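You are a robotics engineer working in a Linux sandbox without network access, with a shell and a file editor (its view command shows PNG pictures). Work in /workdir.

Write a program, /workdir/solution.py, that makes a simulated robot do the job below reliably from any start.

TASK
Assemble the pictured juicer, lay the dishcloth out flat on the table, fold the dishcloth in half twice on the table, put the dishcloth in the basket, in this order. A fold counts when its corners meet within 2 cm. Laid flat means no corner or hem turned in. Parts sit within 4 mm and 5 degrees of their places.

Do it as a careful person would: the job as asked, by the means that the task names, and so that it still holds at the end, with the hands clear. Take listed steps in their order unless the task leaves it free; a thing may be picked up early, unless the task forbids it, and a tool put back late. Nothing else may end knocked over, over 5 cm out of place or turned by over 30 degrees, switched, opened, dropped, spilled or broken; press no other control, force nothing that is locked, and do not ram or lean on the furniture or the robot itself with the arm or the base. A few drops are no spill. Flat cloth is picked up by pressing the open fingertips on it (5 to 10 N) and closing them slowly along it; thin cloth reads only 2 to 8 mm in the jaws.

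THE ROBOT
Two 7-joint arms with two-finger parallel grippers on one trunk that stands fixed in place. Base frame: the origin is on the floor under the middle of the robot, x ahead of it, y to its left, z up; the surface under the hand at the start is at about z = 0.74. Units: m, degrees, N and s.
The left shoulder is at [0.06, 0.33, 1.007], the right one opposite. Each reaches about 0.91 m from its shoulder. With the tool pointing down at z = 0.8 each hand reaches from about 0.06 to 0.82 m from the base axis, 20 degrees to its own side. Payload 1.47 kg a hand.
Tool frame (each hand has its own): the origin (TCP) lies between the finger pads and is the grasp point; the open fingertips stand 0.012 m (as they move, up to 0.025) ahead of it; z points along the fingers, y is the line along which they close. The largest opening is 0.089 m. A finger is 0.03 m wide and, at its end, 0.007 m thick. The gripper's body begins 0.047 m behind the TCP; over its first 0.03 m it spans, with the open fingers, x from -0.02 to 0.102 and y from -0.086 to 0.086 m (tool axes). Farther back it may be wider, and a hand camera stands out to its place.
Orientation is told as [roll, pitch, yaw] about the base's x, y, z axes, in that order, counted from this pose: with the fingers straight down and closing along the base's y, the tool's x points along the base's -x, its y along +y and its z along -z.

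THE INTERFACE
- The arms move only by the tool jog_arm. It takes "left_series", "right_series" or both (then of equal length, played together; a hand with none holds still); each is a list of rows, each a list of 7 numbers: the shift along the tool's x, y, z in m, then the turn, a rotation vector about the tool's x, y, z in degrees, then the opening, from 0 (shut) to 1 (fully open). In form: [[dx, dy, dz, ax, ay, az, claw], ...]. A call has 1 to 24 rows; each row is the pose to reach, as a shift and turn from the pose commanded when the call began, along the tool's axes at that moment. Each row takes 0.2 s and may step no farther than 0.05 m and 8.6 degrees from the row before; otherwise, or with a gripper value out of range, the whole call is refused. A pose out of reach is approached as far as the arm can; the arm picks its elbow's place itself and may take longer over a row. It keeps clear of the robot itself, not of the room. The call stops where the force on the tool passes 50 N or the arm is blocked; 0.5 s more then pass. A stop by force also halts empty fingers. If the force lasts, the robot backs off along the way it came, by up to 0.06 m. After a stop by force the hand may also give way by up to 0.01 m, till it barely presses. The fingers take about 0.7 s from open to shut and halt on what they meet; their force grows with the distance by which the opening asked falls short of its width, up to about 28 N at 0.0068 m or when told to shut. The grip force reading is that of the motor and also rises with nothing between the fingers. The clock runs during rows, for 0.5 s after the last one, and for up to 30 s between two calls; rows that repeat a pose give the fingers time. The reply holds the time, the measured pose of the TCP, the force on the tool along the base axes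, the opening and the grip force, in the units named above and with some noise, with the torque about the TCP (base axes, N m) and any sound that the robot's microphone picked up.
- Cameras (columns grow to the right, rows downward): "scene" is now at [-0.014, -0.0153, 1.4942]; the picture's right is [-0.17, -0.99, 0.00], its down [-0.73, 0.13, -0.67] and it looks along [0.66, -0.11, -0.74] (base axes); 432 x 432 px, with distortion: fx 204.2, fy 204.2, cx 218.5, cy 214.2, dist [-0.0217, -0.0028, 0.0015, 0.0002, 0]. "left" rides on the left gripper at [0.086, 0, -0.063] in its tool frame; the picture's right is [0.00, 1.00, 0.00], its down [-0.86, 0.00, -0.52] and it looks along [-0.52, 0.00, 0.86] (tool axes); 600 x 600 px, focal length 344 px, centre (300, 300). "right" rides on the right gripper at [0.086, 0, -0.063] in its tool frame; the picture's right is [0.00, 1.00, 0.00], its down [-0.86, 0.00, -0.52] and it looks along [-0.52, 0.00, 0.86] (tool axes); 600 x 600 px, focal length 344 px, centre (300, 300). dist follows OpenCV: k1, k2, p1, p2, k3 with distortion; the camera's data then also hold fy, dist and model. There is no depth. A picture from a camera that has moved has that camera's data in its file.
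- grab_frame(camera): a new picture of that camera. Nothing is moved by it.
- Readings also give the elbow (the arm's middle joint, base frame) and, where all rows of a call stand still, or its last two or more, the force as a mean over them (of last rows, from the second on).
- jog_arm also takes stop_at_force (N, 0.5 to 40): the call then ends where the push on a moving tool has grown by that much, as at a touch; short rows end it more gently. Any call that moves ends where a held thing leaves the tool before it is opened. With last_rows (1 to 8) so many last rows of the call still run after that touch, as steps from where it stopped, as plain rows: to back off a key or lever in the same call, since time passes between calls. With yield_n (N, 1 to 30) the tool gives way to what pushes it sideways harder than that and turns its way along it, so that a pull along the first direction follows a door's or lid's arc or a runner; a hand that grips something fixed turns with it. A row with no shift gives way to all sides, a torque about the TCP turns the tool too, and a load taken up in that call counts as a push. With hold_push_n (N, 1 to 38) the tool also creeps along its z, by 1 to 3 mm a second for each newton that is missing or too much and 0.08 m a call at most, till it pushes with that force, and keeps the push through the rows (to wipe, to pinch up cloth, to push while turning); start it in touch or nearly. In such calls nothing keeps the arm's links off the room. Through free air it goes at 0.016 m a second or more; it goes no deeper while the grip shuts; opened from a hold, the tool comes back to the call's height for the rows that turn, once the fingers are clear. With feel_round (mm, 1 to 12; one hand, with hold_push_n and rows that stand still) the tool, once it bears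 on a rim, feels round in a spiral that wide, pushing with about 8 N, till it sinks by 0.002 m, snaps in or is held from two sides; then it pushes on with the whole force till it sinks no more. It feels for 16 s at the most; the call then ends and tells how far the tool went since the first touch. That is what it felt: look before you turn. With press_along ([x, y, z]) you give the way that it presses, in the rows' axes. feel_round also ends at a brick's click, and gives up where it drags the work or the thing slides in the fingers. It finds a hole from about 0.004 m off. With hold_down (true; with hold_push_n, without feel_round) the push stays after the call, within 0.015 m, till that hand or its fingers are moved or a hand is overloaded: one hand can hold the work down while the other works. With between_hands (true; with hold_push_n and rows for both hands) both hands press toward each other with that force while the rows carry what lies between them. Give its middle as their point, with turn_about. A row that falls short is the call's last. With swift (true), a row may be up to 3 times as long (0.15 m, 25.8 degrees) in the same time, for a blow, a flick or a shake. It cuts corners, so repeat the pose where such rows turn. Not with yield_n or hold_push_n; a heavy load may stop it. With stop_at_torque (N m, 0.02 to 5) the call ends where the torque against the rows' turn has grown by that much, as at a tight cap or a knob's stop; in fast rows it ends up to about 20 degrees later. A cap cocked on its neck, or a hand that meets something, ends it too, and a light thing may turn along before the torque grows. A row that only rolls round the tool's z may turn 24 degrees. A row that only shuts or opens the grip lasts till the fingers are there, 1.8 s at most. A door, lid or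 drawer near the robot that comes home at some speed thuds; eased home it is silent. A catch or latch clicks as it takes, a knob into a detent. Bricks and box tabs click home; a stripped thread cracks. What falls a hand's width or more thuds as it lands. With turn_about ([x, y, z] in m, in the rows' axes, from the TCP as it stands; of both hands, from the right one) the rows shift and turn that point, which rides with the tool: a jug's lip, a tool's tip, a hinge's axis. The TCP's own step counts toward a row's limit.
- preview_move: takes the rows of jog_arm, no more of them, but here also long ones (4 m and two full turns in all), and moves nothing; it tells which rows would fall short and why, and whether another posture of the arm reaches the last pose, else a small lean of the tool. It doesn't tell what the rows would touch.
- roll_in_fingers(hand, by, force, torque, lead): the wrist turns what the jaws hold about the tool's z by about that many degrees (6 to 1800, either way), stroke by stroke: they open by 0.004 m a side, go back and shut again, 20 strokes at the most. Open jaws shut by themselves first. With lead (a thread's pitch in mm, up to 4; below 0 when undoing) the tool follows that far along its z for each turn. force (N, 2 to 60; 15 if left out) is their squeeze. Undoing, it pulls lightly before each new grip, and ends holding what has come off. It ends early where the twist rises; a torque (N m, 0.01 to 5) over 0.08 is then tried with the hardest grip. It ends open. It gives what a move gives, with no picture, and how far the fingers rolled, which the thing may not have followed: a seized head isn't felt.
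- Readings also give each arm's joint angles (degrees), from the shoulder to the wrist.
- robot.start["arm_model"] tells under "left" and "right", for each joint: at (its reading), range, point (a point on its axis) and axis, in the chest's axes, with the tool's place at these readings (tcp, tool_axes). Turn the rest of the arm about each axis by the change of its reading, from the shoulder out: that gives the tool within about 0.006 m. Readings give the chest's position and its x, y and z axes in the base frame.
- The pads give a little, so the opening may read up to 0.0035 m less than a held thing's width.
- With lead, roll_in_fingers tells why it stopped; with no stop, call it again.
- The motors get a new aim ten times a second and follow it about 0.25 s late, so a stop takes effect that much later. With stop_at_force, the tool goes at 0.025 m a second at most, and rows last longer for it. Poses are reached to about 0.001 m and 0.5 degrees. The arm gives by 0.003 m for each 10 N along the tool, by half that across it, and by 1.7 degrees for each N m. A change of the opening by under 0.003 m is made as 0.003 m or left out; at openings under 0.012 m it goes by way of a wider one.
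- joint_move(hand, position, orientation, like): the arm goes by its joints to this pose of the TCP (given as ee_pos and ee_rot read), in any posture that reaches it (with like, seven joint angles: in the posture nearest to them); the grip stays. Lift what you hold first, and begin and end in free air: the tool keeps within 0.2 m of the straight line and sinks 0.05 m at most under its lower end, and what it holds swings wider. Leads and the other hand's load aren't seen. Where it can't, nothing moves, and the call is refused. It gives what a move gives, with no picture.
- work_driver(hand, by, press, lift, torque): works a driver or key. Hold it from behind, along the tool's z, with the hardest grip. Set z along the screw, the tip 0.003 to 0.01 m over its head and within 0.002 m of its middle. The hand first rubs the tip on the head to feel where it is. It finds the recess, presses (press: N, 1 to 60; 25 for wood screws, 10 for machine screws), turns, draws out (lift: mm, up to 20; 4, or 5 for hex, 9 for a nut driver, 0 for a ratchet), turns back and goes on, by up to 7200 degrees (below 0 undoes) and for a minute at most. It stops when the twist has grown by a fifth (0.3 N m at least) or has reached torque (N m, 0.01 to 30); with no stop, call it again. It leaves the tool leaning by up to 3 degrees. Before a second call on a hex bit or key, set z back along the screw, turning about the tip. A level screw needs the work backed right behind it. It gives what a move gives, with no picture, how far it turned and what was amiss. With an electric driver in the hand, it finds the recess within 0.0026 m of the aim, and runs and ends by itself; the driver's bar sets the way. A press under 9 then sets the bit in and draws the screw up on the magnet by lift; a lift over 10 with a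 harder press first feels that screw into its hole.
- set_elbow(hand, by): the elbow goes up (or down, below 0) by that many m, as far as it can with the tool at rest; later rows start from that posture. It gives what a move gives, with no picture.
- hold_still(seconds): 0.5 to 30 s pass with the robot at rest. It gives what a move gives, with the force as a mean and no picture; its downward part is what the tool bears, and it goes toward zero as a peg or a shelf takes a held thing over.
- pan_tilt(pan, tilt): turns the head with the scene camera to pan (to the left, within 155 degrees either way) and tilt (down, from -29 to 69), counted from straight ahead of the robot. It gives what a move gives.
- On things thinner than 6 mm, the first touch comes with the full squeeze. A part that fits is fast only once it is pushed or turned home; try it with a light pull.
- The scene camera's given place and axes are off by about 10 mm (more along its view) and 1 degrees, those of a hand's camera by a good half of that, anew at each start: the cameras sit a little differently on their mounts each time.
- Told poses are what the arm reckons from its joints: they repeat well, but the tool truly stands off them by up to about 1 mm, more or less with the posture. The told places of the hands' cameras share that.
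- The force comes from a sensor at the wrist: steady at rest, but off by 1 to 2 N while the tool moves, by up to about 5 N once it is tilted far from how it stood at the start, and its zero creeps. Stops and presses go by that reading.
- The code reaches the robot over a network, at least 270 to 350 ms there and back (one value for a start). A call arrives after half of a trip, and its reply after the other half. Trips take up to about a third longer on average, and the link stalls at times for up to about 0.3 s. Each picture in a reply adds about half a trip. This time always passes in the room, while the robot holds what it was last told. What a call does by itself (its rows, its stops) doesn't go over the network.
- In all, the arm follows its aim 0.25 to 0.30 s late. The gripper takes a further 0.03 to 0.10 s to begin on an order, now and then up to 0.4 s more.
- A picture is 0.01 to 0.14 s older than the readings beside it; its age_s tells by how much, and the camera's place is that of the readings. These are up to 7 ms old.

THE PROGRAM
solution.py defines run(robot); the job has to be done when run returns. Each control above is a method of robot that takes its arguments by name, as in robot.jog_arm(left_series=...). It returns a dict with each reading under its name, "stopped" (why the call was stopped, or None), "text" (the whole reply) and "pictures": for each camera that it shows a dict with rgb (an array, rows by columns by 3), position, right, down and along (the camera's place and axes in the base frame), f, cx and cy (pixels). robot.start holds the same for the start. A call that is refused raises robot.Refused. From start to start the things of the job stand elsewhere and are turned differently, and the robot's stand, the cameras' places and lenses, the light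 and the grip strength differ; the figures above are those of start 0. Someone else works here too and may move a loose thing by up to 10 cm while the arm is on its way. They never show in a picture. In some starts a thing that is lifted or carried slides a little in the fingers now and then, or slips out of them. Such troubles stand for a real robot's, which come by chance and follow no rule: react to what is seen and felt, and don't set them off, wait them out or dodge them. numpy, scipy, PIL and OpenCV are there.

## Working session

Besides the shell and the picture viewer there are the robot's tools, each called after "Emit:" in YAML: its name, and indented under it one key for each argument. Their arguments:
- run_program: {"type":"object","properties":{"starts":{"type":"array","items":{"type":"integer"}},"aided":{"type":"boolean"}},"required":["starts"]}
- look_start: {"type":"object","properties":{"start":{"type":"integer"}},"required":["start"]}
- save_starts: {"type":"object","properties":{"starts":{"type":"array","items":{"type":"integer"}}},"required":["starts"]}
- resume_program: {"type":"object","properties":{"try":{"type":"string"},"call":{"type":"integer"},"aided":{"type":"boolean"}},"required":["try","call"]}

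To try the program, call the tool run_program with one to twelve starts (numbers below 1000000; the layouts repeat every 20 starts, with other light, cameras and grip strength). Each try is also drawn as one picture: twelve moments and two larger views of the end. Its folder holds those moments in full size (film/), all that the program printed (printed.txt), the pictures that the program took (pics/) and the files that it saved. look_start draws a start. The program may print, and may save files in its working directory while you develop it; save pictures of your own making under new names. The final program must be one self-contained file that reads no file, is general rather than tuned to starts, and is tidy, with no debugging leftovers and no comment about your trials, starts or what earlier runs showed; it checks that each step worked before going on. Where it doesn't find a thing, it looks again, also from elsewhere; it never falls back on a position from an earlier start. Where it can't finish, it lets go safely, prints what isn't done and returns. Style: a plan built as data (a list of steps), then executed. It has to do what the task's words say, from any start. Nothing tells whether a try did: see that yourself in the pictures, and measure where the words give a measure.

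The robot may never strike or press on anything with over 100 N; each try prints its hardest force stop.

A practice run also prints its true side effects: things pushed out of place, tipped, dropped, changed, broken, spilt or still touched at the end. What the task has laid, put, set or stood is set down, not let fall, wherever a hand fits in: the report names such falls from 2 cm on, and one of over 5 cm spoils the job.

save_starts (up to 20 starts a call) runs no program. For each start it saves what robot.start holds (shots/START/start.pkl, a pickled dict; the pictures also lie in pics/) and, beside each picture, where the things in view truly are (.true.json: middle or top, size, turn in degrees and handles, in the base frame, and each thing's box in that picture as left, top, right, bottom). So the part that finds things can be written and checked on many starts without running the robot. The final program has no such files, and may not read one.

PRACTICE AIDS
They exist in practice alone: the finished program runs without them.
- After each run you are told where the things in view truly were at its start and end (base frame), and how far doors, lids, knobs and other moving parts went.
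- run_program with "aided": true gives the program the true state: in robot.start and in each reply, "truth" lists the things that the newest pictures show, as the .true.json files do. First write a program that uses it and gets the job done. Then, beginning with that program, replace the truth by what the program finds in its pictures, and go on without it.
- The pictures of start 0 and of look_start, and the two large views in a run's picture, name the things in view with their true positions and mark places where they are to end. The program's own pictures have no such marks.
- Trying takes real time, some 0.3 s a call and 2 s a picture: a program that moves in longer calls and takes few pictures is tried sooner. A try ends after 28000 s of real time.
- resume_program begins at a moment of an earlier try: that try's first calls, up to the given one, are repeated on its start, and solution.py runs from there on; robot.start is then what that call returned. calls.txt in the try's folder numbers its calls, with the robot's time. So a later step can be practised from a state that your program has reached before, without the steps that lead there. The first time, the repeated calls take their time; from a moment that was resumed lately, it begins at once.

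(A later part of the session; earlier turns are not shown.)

View /workdir/v/m.png

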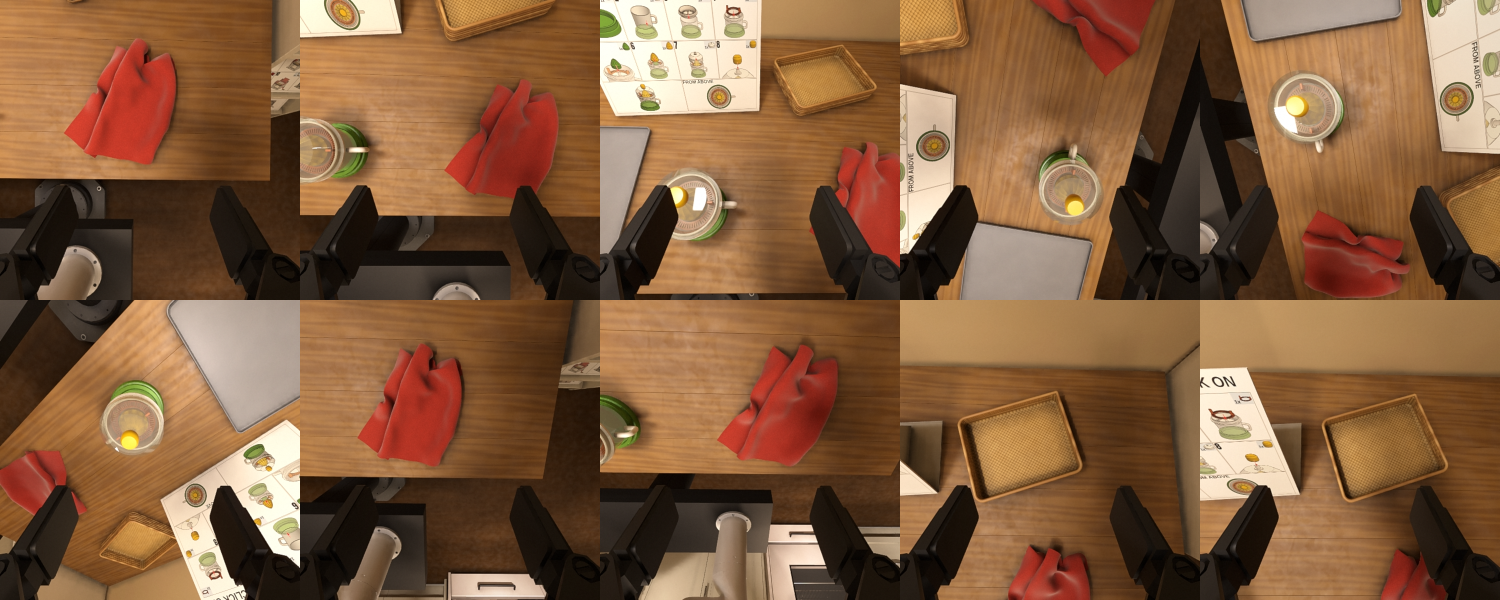

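```bash
cd /workdir; wc -l src/*.py; cat src/a_base.py
```

```text
   523 src/a_base.py
   166 src/b_parts.py
   341 src/c_juicer.py
   273 src/d_outline.py
   657 src/e_cloth.py
    68 src/f_plan.py
  2028 total
"""Assemble the juicer, spread the dishcloth, fold it twice and lay it in the basket.

Lengths are in metres and angles in degrees, in the base frame.  A tool pose is the
vector [x, y, z, lean_x, lean_y, yaw]: the fingers point down, turned by yaw, and then
lean toward the level direction (lean_x, lean_y) by that vector's length.
"""
import itertools
import math
from contextlib import suppress
from dataclasses import dataclass, replace
from functools import cached_property, partial
from typing import Callable

import cv2
import numpy as np
from scipy.ndimage import gaussian_filter1d
from scipy.optimize import least_squares, minimize
from scipy.spatial.transform import Rotation

TABLE = 0.74
HIGH = 1.12
CLEAR = TABLE + 0.27
FULL_OPENING = 0.0888
FINGER_WIDTH = 0.03
HANDS = ("left", "right")
UP = np.array([0.0, 0.0, 1.0])
FINGERS_DOWN = np.diag([-1.0, 1.0, -1.0])
CAMERA_PLACE = np.array([0.086, 0.0, -0.063])
CAMERA_PITCH = 31.1
CAMERA_AXES = np.array([[0, -0.856, -0.517], [1, 0, 0], [0, -0.517, 0.856]])
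WRIST_REACH = (0.16, 0.637)
EXTRA_LEANS = sorted(range(-45, 64, 3), key=abs)


class Trouble(Exception):
    """A step has not worked."""


# ---------------------------------------------------------------- geometry

def length(vector):
    return float(np.linalg.norm(vector))


def unit(vector):
    return np.asarray(vector, float) / (length(vector) + 1e-12)


def toward(angle):
    return np.array([math.cos(math.radians(angle)), math.sin(math.radians(angle))])


def bearing(vector):
    return math.degrees(math.atan2(vector[1], vector[0]))


def across(vector):
    """A level vector turned to the left by a right angle."""
    return np.array([-vector[1], vector[0]])


def wrap(angle, span=360.0):
    return (angle + span / 2) % span - span / 2


def turn(vector):
    return Rotation.from_rotvec(np.radians(vector)).as_matrix()


def pose(xy, z, yaw, lean=(0.0, 0.0)):
    return np.array([xy[0], xy[1], z, lean[0], lean[1], yaw], float)


def shifted(start, xy=(0.0, 0.0), z=0.0):
    return start + pose(xy, z, 0.0)


def at_height(start, z):
    return shifted(start, z=z - start[2])


def axes_of(tool):
    """The tool's x, y and z as columns."""
    return turn([tool[4], -tool[3], 0.0]) @ turn(UP * tool[5]) @ FINGERS_DOWN


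def pose_of(position, axes):
    lean = unit(axes[:2, 2]) * math.degrees(math.acos(np.clip(-axes[2, 2], -1, 1)))
    upright = turn([-lean[1], lean[0], 0.0]) @ axes
    return pose(position, position[2], bearing(-upright[:, 0]), lean)


def tip_ahead(opening):
    """How far the fingertips stand ahead of the tool's origin."""
    return float(np.interp(opening, [0, 0.036, 0.058, 0.075, FULL_OPENING],
                           [0.0257, 0.025, 0.0215, 0.017, 0.012]))


def finger_points(opening):
    """Points on the outside of each finger, in the tool's axes."""
    return np.array([[(x * FINGER_WIDTH / 2, side * (opening / 2 + thick), tip_ahead(opening) - back)
                      for x in (-1, 0, 1)
                      for back, thick in ((0, 0), (0, 0.007), (0.02, 0.012), (0.04, 0.024), (0.059, 0.042),
                                          (0.059, 0))] for side in (-1, 1)])


def tips_at(xy, z, yaw, lean=(0.0, 0.0), opening=0.0):
    """The tool pose that puts the middle between the fingertips at this place."""
    tool = pose(xy, z, yaw, lean)
    tool[:3] -= tip_ahead(opening) * axes_of(tool)[:, 2]
    return tool


def viewpoint(target, distance, yaw, slant=0.0):
    """The tool pose whose camera looks at a point, this far slanted from the vertical."""
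    tool = pose(target, target[2], yaw, toward(yaw) * (slant - CAMERA_PITCH))
    tool[:3] -= axes_of(tool) @ (CAMERA_PLACE + distance * CAMERA_AXES[:, 2])
    return tool


# ---------------------------------------------------------------- pictures

def ramp(value, low, high):
    return np.clip((value - low) / (high - low), 0, 1)


class View:
    """A picture, with its camera's place corrected by the fitted mount."""

    def __init__(self, picture, mount=np.zeros(6), cast=(0.0, 0.0), opening=FULL_OPENING):
        told = np.column_stack([picture["right"], picture["down"], picture["along"]])
        self.place = picture["position"] + told @ mount[:3]
        self.axes = told @ turn(mount[3:])
        self.focal = np.array([picture["f"], picture.get("fy", picture["f"])])
        self.centre = np.array([picture["cx"], picture["cy"]]) - 0.5
        self.rgb = np.ascontiguousarray(picture["rgb"])
        self.cast = cast
        self.fingers = picture["position"] + (finger_points(opening) - CAMERA_PLACE) @ CAMERA_AXES @ told.T
        if picture.get("dist") is not None:
            lens = np.diag([*self.focal, 1.0])
            lens[:2, 2] = self.centre
            self.rgb = cv2.undistort(self.rgb, lens, np.array(picture["dist"], float))

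    def pixels(self, points):
        seen = (points - self.place) @ self.axes
        return seen[..., :2] / np.maximum(seen[..., 2:], 1e-3) * self.focal + self.centre

    def rays(self, pixels):
        flat = (np.asarray(pixels, float) - self.centre) / self.focal
        return np.concatenate([flat, np.ones_like(flat[..., :1])], -1) @ self.axes.T

    def sample(self, image, points):
        """The values of an image of this view where the points appear, zero outside."""
        pixels = self.pixels(points).astype(np.float32)
        values = cv2.remap(image, pixels.reshape(-1, *pixels.shape[-2:]), None, cv2.INTER_LINEAR)
        return values.reshape(pixels.shape[:-1] + image.shape[2:])

    @cached_property
    def light(self):
        return np.log(cv2.GaussianBlur(self.rgb.astype(np.float32), (0, 0), 0.8) + 6)

    @cached_property
    def edges(self):
        return edge_field(self.light, 0.04)

    @cached_property
    def unhidden(self):
        """One where the room shows, zero on the fingers and the gripper's body."""
        hidden = np.zeros(self.rgb.shape[:2], np.float32)
        hidden[-50:] = 1
        for finger in self.pixels(self.fingers).astype(np.int32):
            cv2.fillConvexPoly(hidden, cv2.convexHull(finger), 1)
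        return 1 - cv2.dilate(hidden, np.ones((25, 25)))

    @cached_property
    def tint(self):
        """Red over green and green over blue, as logarithms, without the colour cast."""
        red, green, blue = cv2.split(self.light)
        return red - green - self.cast[0], green - blue - self.cast[1]

    @cached_property
    def colours(self):
        """For each colour, how surely each pixel has it."""
        warm, gold = self.tint
        lit = ramp(self.light.max(2), 3.3, 3.7)
        ranges = {
            "green": ramp(warm, 0.05, -0.08) * ramp(gold, 0.2, 0.35),
            "yellow": ramp(warm, 0.0, 0.08) * ramp(gold - 1.43 * warm, 0.25, 0.5),
            "orange": ramp(warm, 0.5, 0.62) * ramp(gold - 0.5 * warm, -0.1, 0.05),
            "red": ramp(warm - gold, 0.1, 0.34),
            "wicker": ramp(gold - warm, 0.2, 0.36) * ramp(warm, 0.12, 0.22),
            "pale": ramp(np.hypot(warm - 0.08, gold - 0.14), 0.3, 0.2),
            "wood": ramp(np.hypot(warm - 0.4, gold - 0.57), 0.3, 0.2),
        }
        return {name: (share * lit).astype(np.float32) for name, share in ranges.items()}


def edge_field(light, faint):
    """Cosine and sine of twice the edges' normal angle, weighted by their distinctness."""
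    gx = cv2.Sobel(light, cv2.CV_32F, 1, 0, scale=0.125)
    gy = cv2.Sobel(light, cv2.CV_32F, 0, 1, scale=0.125)
    xx, yy, xy = (gx * gx).sum(2), (gy * gy).sum(2), (gx * gy).sum(2)
    size = np.sqrt(xx + yy) + 1e-6
    return np.dstack([xx - yy, 2 * xy]) / (size * (size + faint))[..., None]


def colour_cast(pictures):
    """How far the camera shifts the tint of the wooden top."""
    tints = np.concatenate([np.dstack(View(picture).tint)[:360:4, ::4].reshape(-1, 2) for picture in pictures])
    wood = tints[(tints[:, 0] > 0.18) & (tints[:, 0] < 0.6) & (tints[:, 1] > 0.32)]
    return tuple(float(shift) for shift in np.median(wood, 0) - (0.42, 0.6))


def fit_mount(pictures):
    """The shift and turn of a hand's camera that make the rays of common features meet."""
    views = [View(picture) for picture in pictures]
    sift, features = cv2.SIFT_create(nfeatures=1500, contrastThreshold=0.02), []
    for view in views:
        grey = cv2.cvtColor(view.rgb, cv2.COLOR_RGB2GRAY)
        lit = cv2.erode((cv2.blur(grey, (5, 5)) > 30).astype(np.uint8), np.ones((9, 9), np.uint8))
        keys, marks = sift.detectAndCompute(grey, lit)
        if len(keys) > 10:
            rays = view.rays(np.array([key.pt for key in keys]) - 0.25) @ view.axes
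            features.append((view, rays, np.sqrt(marks / marks.sum(1, keepdims=True))))
    pairs = [((a[0].place, b[0].place), (a[0].axes, b[0].axes), (a[1][m.queryIdx], b[1][m.trainIdx]))
             for a, b in itertools.combinations(features, 2)
             for m, second in cv2.BFMatcher().knnMatch(a[2], b[2], k=2)
             if m.distance < 0.8 * second.distance]
    if len(pairs) < 60:
        raise Trouble("the camera shows too little to be calibrated")
    places, axes, rays = (np.array(column) for column in zip(*pairs))

    def meet(mount):
        origin = places + axes @ mount[:3]
        way = np.einsum("npab,npb->npa", axes @ turn(mount[3:]), rays)
        base, normal = origin[:, 1] - origin[:, 0], np.cross(way[:, 0], way[:, 1])
        size = np.linalg.norm(normal, axis=1) + 1e-9
        depth = (np.cross(base, way[:, 1]) * normal).sum(1) / size ** 2
        return (base * normal).sum(1) / size, origin[:, 0, 2] + depth * way[:, 0, 2], size

    mount, spread = np.zeros(6), np.array([0.005] * 3 + [0.6] * 3)
    for gate in (0.025, 0.008, 0.003, 0.0015):
        miss, height, size = meet(mount)
        good = (abs(miss) < gate) & (height > TABLE - 0.04) & (height < TABLE + 0.3) & (size > 0.05)
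        mount = least_squares(lambda m: np.r_[meet(m)[0][good], 0.0005 * m / spread], mount,
                              loss="soft_l1", f_scale=gate / 4, x_scale=spread).x
    return mount


class Map:
    """A level grid of points; rows run along x and columns along y."""

    def __init__(self, centre, half, step):
        self.step = step
        self.origin = np.asarray(centre[:2], float) - half
        counts = np.ceil(2 * np.broadcast_to(half, 2) / step).astype(int) + 1
        self.xy = self.origin + step * np.moveaxis(np.indices(counts), 0, -1)

    def of(self, view, image, z):
        return view.sample(image, np.dstack([self.xy, np.full(self.xy.shape[:2], z)]))

    def peak(self, image):
        return self.xy[np.unravel_index(np.argmax(image), image.shape)]


# ---------------------------------------------------------------- the robot

class Arm:
    """The kinematics of one arm."""

    def __init__(self, start, hand):
        model = start["arm_model"][hand]
        chest, origin = np.array(start["chest axes"]).T, np.array(start["chest position"])
        self.sign = 1 if hand == "left" else -1
        self.angles = np.array(model["at"], float)
        self.low, self.high = np.array(model["range"], float).T
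        self.points = np.array(model["point"]) @ chest.T + origin
        self.hinges = np.array([unit(chest @ axis) for axis in model["axis"]])
        self.tcp = chest @ model["tcp"] + origin
        self.axes = Rotation.from_matrix(chest @ np.array(model["tool_axes"]).T).as_matrix()
        wrist = (self.tcp - self.points[5]) @ self.axes
        self.wrist_back, self.wrist_aside = wrist[2], length(wrist[:2])

    def heading(self, xy):
        return bearing(np.asarray(xy[:2]) - self.points[0, :2])

    def roll(self, tool):
        """How far the wrist is rolled from the middle of its range."""
        return wrap(tool[5] - self.heading(tool) - 180)

    def strain(self, tool):
        """By how much the wrist would be too far from the shoulder, or too near to it."""
        hand = (tool[:3] - self.points[0]) @ axes_of(tool)
        span = math.hypot(hand[2] - self.wrist_back, length(hand[:2]) - self.wrist_aside)
        return max(span - WRIST_REACH[1], WRIST_REACH[0] - span, 0.0)

    def leaning(self, xy, z, yaw, lean=(0.0, 0.0), opening=0.0):
        """The pose with the fingertips at a place, leaning as much more as the reach needs."""
        outward = toward(self.heading(xy))
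        tools = [tips_at(xy, z, yaw, lean + extra * outward, opening) for extra in EXTRA_LEANS]
        return min(tools, key=self.strain)

    def nearest(self, tool):
        """The pose itself, or the nearest one in line with the shoulder that does not strain the arm."""
        inward = -0.01 * toward(self.heading(tool))
        return min((shifted(tool, count * inward) for count in sorted(range(-10, 20), key=abs)), key=self.strain)

    def arc(self, start, end):
        """Poses that lead round the shoulder from one pose to another."""
        shoulder, ends = self.points[0, :2], []
        for tool in (start, end):
            ends.append([length(tool[:2] - shoulder), self.heading(tool), *tool[2:5], self.roll(tool)])
        count = 1 + int(abs(ends[1][1] - ends[0][1]) / 25)
        return [pose(shoulder + radius * toward(heading), z, heading + 180 + roll, lean)
                for radius, heading, z, *lean, roll in np.linspace(*ends, count + 1)[1:]]

    def solve(self, tool, margin=2.0, elbow_out=0.0):
        """Joint angles for a pose with the elbow up and this far outward, or None if out of reach."""
        angles = np.array([-self.sign * self.heading(tool), 10, 0, 110, 0, 60,
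                           np.clip(self.sign * self.roll(tool), -165, 165)], float)
        angles += elbow_out * np.array([-300, 200, 350, 0, -200, 0, 0])
        wanted, outward = axes_of(tool), np.r_[toward(self.heading(tool) + 90 * self.sign), 0]
        for count in range(70):
            axes, shift, points, hinges = np.eye(3), np.zeros(3), [], []
            for point, hinge, step in zip(self.points, self.hinges,
                                          turn(self.hinges * (angles - self.angles)[:, None])):
                points.append(axes @ point + shift)
                hinges.append(axes @ hinge)
                axes = axes @ step
                shift = points[-1] - axes @ point
            tcp = axes @ self.tcp + shift
            twist = Rotation.from_matrix(wanted @ (axes @ self.axes).T).as_rotvec()
            miss = np.r_[tool[:3] - tcp, 0.3 * twist]
            if count > 12 and length(miss) < 5e-4:
                return angles
            jacobian = np.vstack([np.cross(hinges, tcp - np.array(points)).T, 0.3 * np.array(hinges).T])
            inverse = jacobian.T @ np.linalg.inv(jacobian @ jacobian.T + 4e-4 * np.eye(6))
            change = np.degrees(inverse @ miss)
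            if count < 40:
                wish = -angles * [0, 0, 0.3, 0, 0.1, 0, 0]
                if elbow_out:
                    sway = np.cross(hinges[:3], points[3] - np.array(points[:3])) @ outward
                    wish = np.r_[1500 * sway * (elbow_out - outward @ (points[3] - points[0])), np.zeros(4)]
                change += (np.eye(7) - inverse @ jacobian) @ wish
            change *= min(1, 17 / (abs(change).max() + 1e-9))
            angles = np.clip(angles + change, self.low + margin, self.high - margin)
        return None


class Body:
    """The robot, moved by poses in the base frame."""

    def __init__(self, robot):
        self.robot, self.reading = robot, robot.start
        self.arms = {hand: Arm(robot.start, hand) for hand in HANDS}
        self.opening = {hand: self.width(hand) for hand in HANDS}
        self.aim = {hand: self.tool(hand) for hand in HANDS}
        self.cameras = {}

    def tool(self, hand):
        """The measured pose, with its yaw counted along the wrist's range."""
        arm = self.arms[hand]
        axes = Rotation.from_euler("xyz", self.reading[hand + "_ee_rot"], degrees=True).as_matrix()
        tool = pose_of(np.array(self.reading[hand + "_ee_pos"], float), axes @ FINGERS_DOWN)
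        rough = arm.heading(tool) + 180 + arm.sign * self.reading[hand + "_joint angles"][6]
        tool[5] = rough + wrap(tool[5] - rough)
        return tool

    def width(self, hand):
        return self.reading[hand + "_grip_width"]

    def force(self, hand):
        return np.array(self.reading.get(hand + "_mean force", self.reading[hand + "_wrist_force"]))

    def heard_click(self):
        return any(sound in str(self.reading.get("heard")) for sound in ("snap", "click"))

    def reaches(self, hand, *tools):
        arm = self.arms[hand]
        return all(abs(arm.roll(tool)) < 165 and arm.solve(tool, 4.0) is not None for tool in tools)

    def rows(self, ways, step):
        """Cut the ways into rows that the hands play together."""
        rows = {hand: [np.r_[self.aim[hand], self.opening[hand]]] for hand in ways}
        for goals in zip(*ways.values()):
            spans = {}
            for hand, goal in zip(ways, goals):
                arm, last = self.arms[hand], rows[hand][-1]
                span = np.r_[goal, last[6]][:7] - last
                span[5] = wrap(span[5])
                if abs(span[5]) > 20:
                    span[5] = arm.heading(goal) + 180 + arm.roll(goal) - last[5]
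                spans[hand] = span
            count = max(math.ceil(max(length(span[:3]) / step, (length(span[3:5]) + abs(span[5])) / 8.4, 1))
                        for span in spans.values())
            for hand, span in spans.items():
                rows[hand] += list(np.linspace(rows[hand][-1], rows[hand][-1] + span, count + 1)[1:])
        return {hand: series[1:] for hand, series in rows.items()}

    def follow(self, ways, step=0.04, wait=0, **options):
        """Lead the hands through equally many poses each; tell whether they were stopped.

        A seventh number in a pose is the opening to reach with it.
        """
        rows = {hand: series + series[-1:] * wait for hand, series in self.rows(ways, step).items()}
        for first in range(0, max(map(len, rows.values())), 24):
            series = {}
            for hand in ways:
                base, axes = self.aim[hand], axes_of(self.aim[hand])
                series[hand + "_series"] = [
                    [*((row[:3] - base[:3]) @ axes).tolist(),
                     *Rotation.from_matrix(axes.T @ axes_of(row)).as_rotvec(degrees=True).tolist(),
                     float(np.clip(row[6] / FULL_OPENING, 0, 1))] for row in rows[hand][first:first + 24]]
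            self.reading = self.robot.jog_arm(**series, **options)
            for hand in ways:
                self.note_end(hand, rows[hand][first:first + 24], options)
            if self.halted():
                break
        return self.halted()

    def halted(self):
        return bool(self.reading["stopped"]) or "out of reach" in self.reading["text"]

    def note_end(self, hand, rows, options=()):
        """Keep track of the commanded pose, which the next call's rows count from."""
        tool, end = self.tool(hand), rows[-1].copy()
        if self.halted():
            way = np.array([np.r_[self.aim[hand], self.opening[hand]], *rows])
            way = np.linspace(way[:-1], way[1:], 50, axis=1).reshape(-1, 7)[::-1]
            end = way[np.argmin(np.linalg.norm((way[:, :6] - tool) * [1, 1, 1, 0.001, 0.001, 0.001], axis=1))]
        unloaded = tool[:3] - 0.0003 * self.force(hand) * (length(self.force(hand)) > 3)
        if "feel_round" in options:
            end[:3] = unloaded
        elif "hold_push_n" in options:
            along = axes_of(self.aim[hand]) @ options.get("press_along", UP)
            end[:3] += along * (along @ (unloaded - end[:3]))
        if length(end[:3] - unloaded) > 0.004 or length(end[3:6] - tool[3:]) > 3:
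            end[:6] = np.r_[unloaded, tool[3:]]
        self.aim[hand], self.opening[hand] = end[:6], end[6]

    def move(self, hand, *goals, **options):
        return self.follow({hand: goals}, **options)

    def settle(self, hand, goal):
        """Go to a pose in free air and take up what is left of the miss."""
        self.move(hand, goal, wait=1)
        for _ in range(2):
            miss = self.tool(hand)[:3] - goal[:3]
            if length(miss) < 0.0009:
                break
            self.aim[hand][:3] += 0.7 * miss
            self.move(hand, goal, wait=1)

    def grip(self, hand, opening, rows=1):
        openings = np.linspace(self.opening[hand], opening, rows + 1)[1:]
        self.move(hand, *(np.r_[self.aim[hand], each] for each in openings), wait=2)

    def rise(self, hand, z=HIGH):
        """Take a hand straight up; if it sticks while still low, try farther out or nearer to the table's middle."""
        outward, onward = (0, 0.04 * self.arms[hand].sign), (math.copysign(0.04, 0.4 - self.aim[hand][0]), 0)
        for aside in ((0, 0), outward, onward, outward, onward):
            tool = shifted(self.aim[hand], aside)
            if tool[2] < z - 0.01:
                self.move(hand, tool, *(self.arms[hand].nearest(at_height(tool, each))
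                                        for each in (min(z, tool[2] + 0.05), z)))
            if self.aim[hand][2] > min(z, CLEAR) - 0.01:
                return
        raise Trouble(f"the {hand} hand cannot rise")

    def swing(self, hand, goal, elbow_out=0.0):
        """Go by the joints, high above the table, into the posture with the elbow up."""
        self.rise(hand, min(HIGH, goal[2]))
        angles = self.arms[hand].solve(goal, elbow_out=elbow_out)
        if angles is None:
            raise Trouble(f"the {hand} hand cannot reach a pose")
        told = Rotation.from_matrix(axes_of(goal) @ FINGERS_DOWN).as_euler("xyz", degrees=True)
        try:
            self.reading = self.robot.joint_move(hand=hand, position=goal[:3].tolist(),
                                                 orientation=told.tolist(), like=angles.tolist())
        except self.robot.Refused:
            self.move(hand, goal)
        else:
            self.aim[hand] = self.tool(hand)
            self.note_end(hand, [np.r_[goal[:5], self.aim[hand][5] + wrap(goal[5] - self.aim[hand][5]),
                                       self.opening[hand]]])

    def travel(self, hand, goal, level, opening=None):
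        """Take a hand to a pose by way of a height that clears what is in between."""
        arm = self.arms[hand]
        start, end = (arm.nearest(at_height(tool, max(level, tool[2]))) for tool in (self.aim[hand], goal))
        way = [start, start] if self.aim[hand][2] < level - 0.005 else []
        way += arm.arc(start, end)
        way[-1] = np.r_[end, self.opening[hand] if opening is None else opening]
        if self.move(hand, *way, goal):
            self.swing(hand, arm.nearest(at_height(goal, max(goal[2], level + 0.08))))
            if self.move(hand, np.r_[goal, way[-1][6]]):
                raise Trouble(f"the {hand} hand is held up on its way")

    def park(self, hand):
        """Take a hand up, away from the other one and out to its own side."""
        arm = self.arms[hand]
        self.rise(hand)
        if length(self.aim["left"][:3] - self.aim["right"][:3]) < 0.45:
            self.move(hand, arm.nearest(shifted(self.aim[hand], (0, 0.15 * arm.sign))))
        self.swing(hand, pose((0.3, 0.55 * arm.sign), HIGH, 180))

    def picture(self, camera):
        return self.robot.grab_frame(camera=camera)["pictures"][camera]

    def look(self, hand):
        return View(self.picture(hand), *self.cameras[hand], self.width(hand))

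    def survey(self, hand, viewpoints):
        """Pictures from several poses; the first survey also calibrates the camera."""
        pictures = []
        for tool in viewpoints:
            self.swing(hand, tool)
            if self.opening[hand] < FULL_OPENING - 0.004:
                self.grip(hand, FULL_OPENING)
            pictures.append(self.picture(hand))
        if hand not in self.cameras:
            self.cameras[hand] = fit_mount(pictures), colour_cast(pictures)
        return [View(picture, *self.cameras[hand]) for picture in pictures]
```

```bash
cd /workdir; cat src/d_outline.py
```

```text
# ---------------------------------------------------------------- finding the cloth and the basket

CLOTH_SIZE = np.array([0.396, 0.294])
BASKET_SIZE = np.array([0.264, 0.214])
BASKET_FLOOR = TABLE + 0.005
BASKET_RIM = TABLE + 0.04
SPACING = 0.002


@dataclass(frozen=True)
class Corner:
    """A vertex of an outline, the ways that its sides run, and how true a corner it looks.

    With a sense, it is a plain spot of a hem, and its ways lead along the hem and into the cloth.
    """
    place: np.ndarray
    onward: np.ndarray
    backward: np.ndarray
    quality: float
    sense: int = 0


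@dataclass(frozen=True)
class Hem:
    """Spots of one hem for the two hands; of what is not between them, `share` lies beyond the left one."""
    left: Corner
    right: Corner
    share: float
    long: bool


def flawless(*flaws):
    return 1 / (1 + sum(flaw ** 2 for flaw in flaws))


class Outline:
    """The cloth's outline on the table, counter-clockwise, as all the views agree on it."""

    def __init__(self, views, centre, half=0.42, step=0.001, z=TABLE + 0.002):
        grid = Map(centre, half, step)
        reds = np.array([grid.of(view, view.colours["red"], z) for view in views])
        shown = np.array([grid.of(view, view.unhidden, z) for view in views]) > 0.9
        anywhere = (reds * shown).max(0)
        everywhere = np.where(shown, reds, 1).min(0) * shown.any(0)
        mask = (cv2.GaussianBlur(everywhere, (0, 0), 1.0) > 0.5).astype(np.uint8)
        contours = cv2.findContours(mask, cv2.RETR_EXTERNAL, cv2.CHAIN_APPROX_NONE)[0]
        contour = max(contours, key=cv2.contourArea, default=np.zeros((1, 1, 2), np.int32))
        self.openness = cv2.contourArea(contour) * step ** 2 / CLOTH_SIZE.prod()
        if self.openness < 0.025:
            raise Trouble("the dishcloth is not to be seen")
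        cells = contour[:, 0, ::-1]
        self.whole = bool(cv2.erode(shown.any(0).astype(np.uint8), np.ones((7, 7)))[tuple(cells.T)].all())
        parallax = cv2.distanceTransform((anywhere > 0.5).astype(np.uint8), cv2.DIST_L2, 3)
        points = np.c_[grid.origin + step * cells, step * parallax[tuple(cells.T)]]
        points = gaussian_filter1d(points, 1.5, axis=0, mode="wrap")
        run = np.r_[0, np.cumsum(np.linalg.norm(np.diff(points[:, :2], axis=0), axis=1))]
        even = np.column_stack([np.interp(np.arange(0, run[-1], SPACING), run, column) for column in points.T])
        self.points, self.raised = even[:, :2], even[:, 2]
        (x, y), _, angle = cv2.minAreaRect(self.points.astype(np.float32))
        self.centre, self.askew = np.array([x, y]), wrap(angle, 90)

    def index_of(self, place):
        return int(np.argmin(np.linalg.norm(self.points - place, axis=1)))

    def side(self, index, sense):
        """The line through the next points in one sense: its middle, way, bend and height."""
        near = (index + sense * np.arange(3, 19)) % len(self.points)
        middle = self.points[near].mean(0)
        _, spread, axes = np.linalg.svd(self.points[near] - middle)
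        way = axes[0] * np.sign(axes[0] @ (middle - self.points[index]))
        return middle, way, spread[1] / 4, self.raised[near].mean()

    def corner(self, index):
        """Fit a corner to the outline on both sides of one of its points."""
        (first, second), (onward, backward), bends, heights = zip(self.side(index, 1), self.side(index, -1))
        skew = wrap(bearing(backward) - bearing(onward) - 90)
        place = first + onward * np.linalg.lstsq(np.c_[onward, -backward], second - first)[0][0]
        blunt = np.linalg.norm(self.points - place, axis=1).min()
        return Corner(place if blunt < 0.005 else self.points[index], onward, backward,
                      flawless(skew / 20, sum(bends) / 0.002, blunt / 0.006, sum(heights) / 0.014))

    def hem_spot(self, index, sense):
        _, way, bend, height = self.side(index, sense)
        return Corner(self.points[index], way, sense * across(way), flawless(bend / 0.001, height / 0.004), sense)

    def hem_from(self, corner, sense):
        """Spots along the outline from a corner, as far as it keeps its direction."""
        start, last = self.index_of(corner.place), corner.onward if sense > 0 else corner.backward
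        for count in range(20, int(CLOTH_SIZE[0] / SPACING), 5):
            spot = self.hem_spot((start + sense * count) % len(self.points), -sense)
            if -spot.onward @ last < 0.95 or -spot.onward @ unit(spot.place - corner.place) < 0.85:
                return
            last = -spot.onward
            yield spot

    def far_hem(self, inset):
        """Spots of the far long hem, clear of its corners and of a flap at the left; None unless it lies open."""
        right, left = (corner.place for corner in self.quad[2:])
        lack = max(CLOTH_SIZE[0] - length(left - right), 0)
        if self.openness < 0.72 or lack > 0.038:
            return None
        along, aside = unit(left - right), max(inset, lack)
        return Hem(self.hem_spot(self.index_of(left - aside * along), -1),
                   self.hem_spot(self.index_of(right + inset * along), 1),
                   (aside + lack) / (aside + lack + inset), long=True)

    def hem_between(self, *spots):
        """The hem that two spots share; the rest of it lies beyond the one that is less of a corner."""
        left, right = sorted(spots, key=lambda spot: spot.place @ toward(-45))
        along, ends = unit(right.place - left.place), [(spot.quality * (not spot.sense)) ** 2 for spot in (left, right)]
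        oblong = np.ptp(self.points @ along) > np.ptp(self.points @ across(along)) + 0.03
        long = oblong if self.openness > 0.6 else bearing(along) < -70
        return Hem(left, right, ends[1] / sum(ends), long)

    def likely_hems(self):
        """Stretches of the outline that may be hems, each with its merit."""
        for first, second in itertools.permutations(self.corners, 2):
            way = unit(second.place - first.place)
            bulge = ((first.place - self.points) @ across(way)).max()
            facing = ramp(min(first.onward @ way, -second.backward @ way), 0.3, 0.8)
            yield self.hem_between(first, second), facing * ramp(bulge, 0.07, 0.02)
        for corner, sense in itertools.product(self.corners, (1, -1)):
            for spot in self.hem_from(corner, sense):
                yield self.hem_between(corner, spot), 0.35 * ramp(length(spot.place - corner.place), 0.05, 0.3)

    def same_as(self, corner):
        """This outline's corner or spot that matches one seen before, else that one itself."""
        if corner.sense:
            seen = self.hem_spot(self.index_of(corner.place), corner.sense)
        else:
            seen = min(self.corners, key=lambda each: length(each.place - corner.place))
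        return seen if length(seen.place - corner.place) < 0.06 and seen.onward @ corner.onward > 0.6 else corner

    def shows_in(self, view):
        """Whether the cloth still lies as it did."""
        normals = np.gradient(self.points, axis=0)[:, ::-1] * (-1, 1) / SPACING
        rings = np.array([np.c_[self.points + aside * normals, np.full(len(normals), TABLE + 0.002)]
                          for aside in (0.007, -0.014)])
        shown = view.sample(view.unhidden, rings).min(0) > 0.9
        inside, outside = view.sample(view.colours["red"], rings)[:, shown] > 0.5
        log("shows", shown.sum(), (inside & ~outside).mean())
        return (inside & ~outside).sum() >= 0.75 * shown.sum()

    @cached_property
    def corners(self):
        """The chief vertices of the outline's hull, counter-clockwise."""
        hull = sorted(cv2.convexHull(self.points.astype(np.float32), returnPoints=False).ravel())
        while len(hull) > 3:
            here = self.points[hull]
            before, after = np.roll(here, 1, 0) - here, np.roll(here, -1, 0) - here
            heights = (abs(before[:, 0] * after[:, 1] - before[:, 1] * after[:, 0])
                       / np.linalg.norm(after - before, axis=1))
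            if heights.min() > 0.012:
                break
            del hull[np.argmin(heights)]
        return [max((self.corner((index + shift) % len(self.points)) for shift in range(-8, 9, 2)),
                    key=lambda corner: corner.quality) for index in hull]

    @cached_property
    def quad(self):
        """The corners at the near left, the near right, the far right and the far left."""
        return [max(self.corners, key=lambda corner: corner.place @ toward(self.askew + angle))
                for angle in (135, 225, 315, 45)]

    @cached_property
    def frame(self):
        """Where the lines through its four sides meet, in the order of the quad."""
        corners, lines = [corner.place for corner in self.quad], []
        for start, end in zip(corners, corners[1:] + corners[:1]):
            side = end - start
            along, aside = ((self.points - start) @ np.c_[side, across(side)] / (side @ side + 1e-9)).T
            near = (abs(along - 0.5) < 0.42) & (abs(aside) * length(side) < 0.025)
            if near.sum() < 10 or length(side) < 0.08:
                raise Trouble("the dishcloth has lost its shape")
            slope, offset = np.polyfit(along[near], aside[near], 1)
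            lines.append(np.cross(np.r_[start + offset * across(side), 1],
                                  np.r_[end + (offset + slope) * across(side), 1]))
        meets = np.cross(np.roll(lines, 1, 0), lines)
        return meets[:, :2] / meets[:, 2:]

    @cached_property
    def sides(self):
        return np.roll(self.frame, -1, 0) - self.frame

    @cached_property
    def cuts(self):
        """How far each corner of the frame lies from the outline."""
        return np.linalg.norm(self.points - self.frame[:, None], axis=2).min(1)

    def curls(self):
        """The corners of the frame that it falls short of, their ways outward and what they lack."""
        return [(corner, unit(unit(self.sides[count - 1]) - unit(self.sides[count])), cut)
                for count, (corner, cut) in enumerate(zip(self.frame, self.cuts)) if cut > 0.007]

    def ends(self, way):
        """The middles of two opposite sides, the second of them this way."""
        middles = (self.frame + np.roll(self.frame, 1, 0)) / 2
        ahead = int(np.argmax((middles - self.centre) @ way / np.linalg.norm(middles - self.centre, axis=1)))
        return middles[ahead - 2], middles[ahead]

    def fills(self, size, under, over, stray):
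        """Whether its frame has this size along y and x, give or take, and it strays no farther from that."""
        with suppress(Trouble):
            excess = np.linalg.norm(self.sides, axis=1).reshape(2, 2) - size
            depths = np.min([(self.points - corner) @ across(unit(side))
                             for corner, side in zip(self.frame, self.sides)], 0)
            log("frame", excess.ravel(), self.cuts, abs(depths).max().round(4))
            return (-np.array(under) < excess).all() and (excess < over).all() and max(*self.cuts, *abs(depths)) < stray
        return False


@dataclass(frozen=True)
class Basket:
    centre: np.ndarray
    yaw: float

    def front(self):
        """The least x of its rim."""
        return self.centre[0] - (BASKET_SIZE / 2 - 0.02) @ abs(toward(self.yaw)) - 0.02

    def near_rim(self, aside):
        """A spot of the rim's near side, this far from its middle."""
        return self.centre + aside * toward(self.yaw) - (BASKET_SIZE[1] / 2 - 0.004) * toward(self.yaw + 90)

    def distance(self, xy):
        """How far points lie outside the rim; below zero, inside it."""
        local = (xy - self.centre) @ np.column_stack([toward(self.yaw), toward(self.yaw + 90)])
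        beyond = abs(local) - BASKET_SIZE / 2 + 0.02
        return np.linalg.norm(np.maximum(beyond, 0), axis=-1) + np.minimum(beyond.max(-1), 0) - 0.02


def blend(grid, views, images, z):
    """The mean of what the views show on a grid."""
    shown = [grid.of(view, view.unhidden, z) > 0.99 for view in views]
    shown = [cv2.erode(each.astype(np.float32), np.ones((5, 5)))[..., None] for each in shown]
    return sum(each * np.atleast_3d(image) for each, image in zip(shown, images)) / (sum(shown) + 0.3)


def find_basket(views, centre, half, step=0.003):
    """The basket, by the edges of its rim and its golden colour."""
    grid, patch = Map(centre, np.add(half, 0.18), step), Map((0, 0), 0.18, step)
    edges = blend(grid, views, [edge_field(grid.of(view, view.light, BASKET_RIM), 0.04) for view in views],
                  BASKET_RIM)
    wicker = blend(grid, views, [grid.of(view, view.colours["wicker"], BASKET_RIM) for view in views],
                   BASKET_RIM)[..., 0]
    found = []
    for yaw in range(-180, 0, 3):
        distance = Basket(np.zeros(2), yaw).distance(patch.xy).astype(np.float32)
        angle = 2 * np.arctan2(*np.gradient(distance))
        rim, inside, around = (zone.astype(np.float32) / zone.sum() for zone in (
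            abs(distance + 0.004) < 0.006, abs(distance + 0.02) < 0.015, abs(distance - 0.025) < 0.01))
        score = (cv2.filter2D(edges[..., 0], -1, rim * np.cos(angle))
                 + cv2.filter2D(edges[..., 1], -1, rim * np.sin(angle))
                 + cv2.filter2D(wicker, -1, 0.5 * (inside - around)))
        found.append((float(score.max()), Basket(grid.peak(score), yaw)))
    score, basket = max(found, key=lambda each: each[0])
    log("basket", score, basket)
    if score < 0.3:
        raise Trouble("the basket is not to be seen")
    return basket


def table_corner(views):
    """The table's near edge and its right end: where along x and along y the bright top begins."""
    def brink(grid, axis):
        steps = [np.gradient(grid.of(view, view.light[..., 0].copy(), TABLE), axis=axis) for view in views]
        profile = np.clip(blend(grid, views, steps, TABLE), -0.3, 0.3).sum((1 - axis, 2))
        return float(grid.origin[axis] + grid.step * np.argmax(profile))

    edge = brink(Map((0.3, -0.25), (0.18, 0.3), 0.002), 0)
    return edge, brink(Map((edge + 0.09, -0.7), (0.06, 0.15), 0.002), 1)
```

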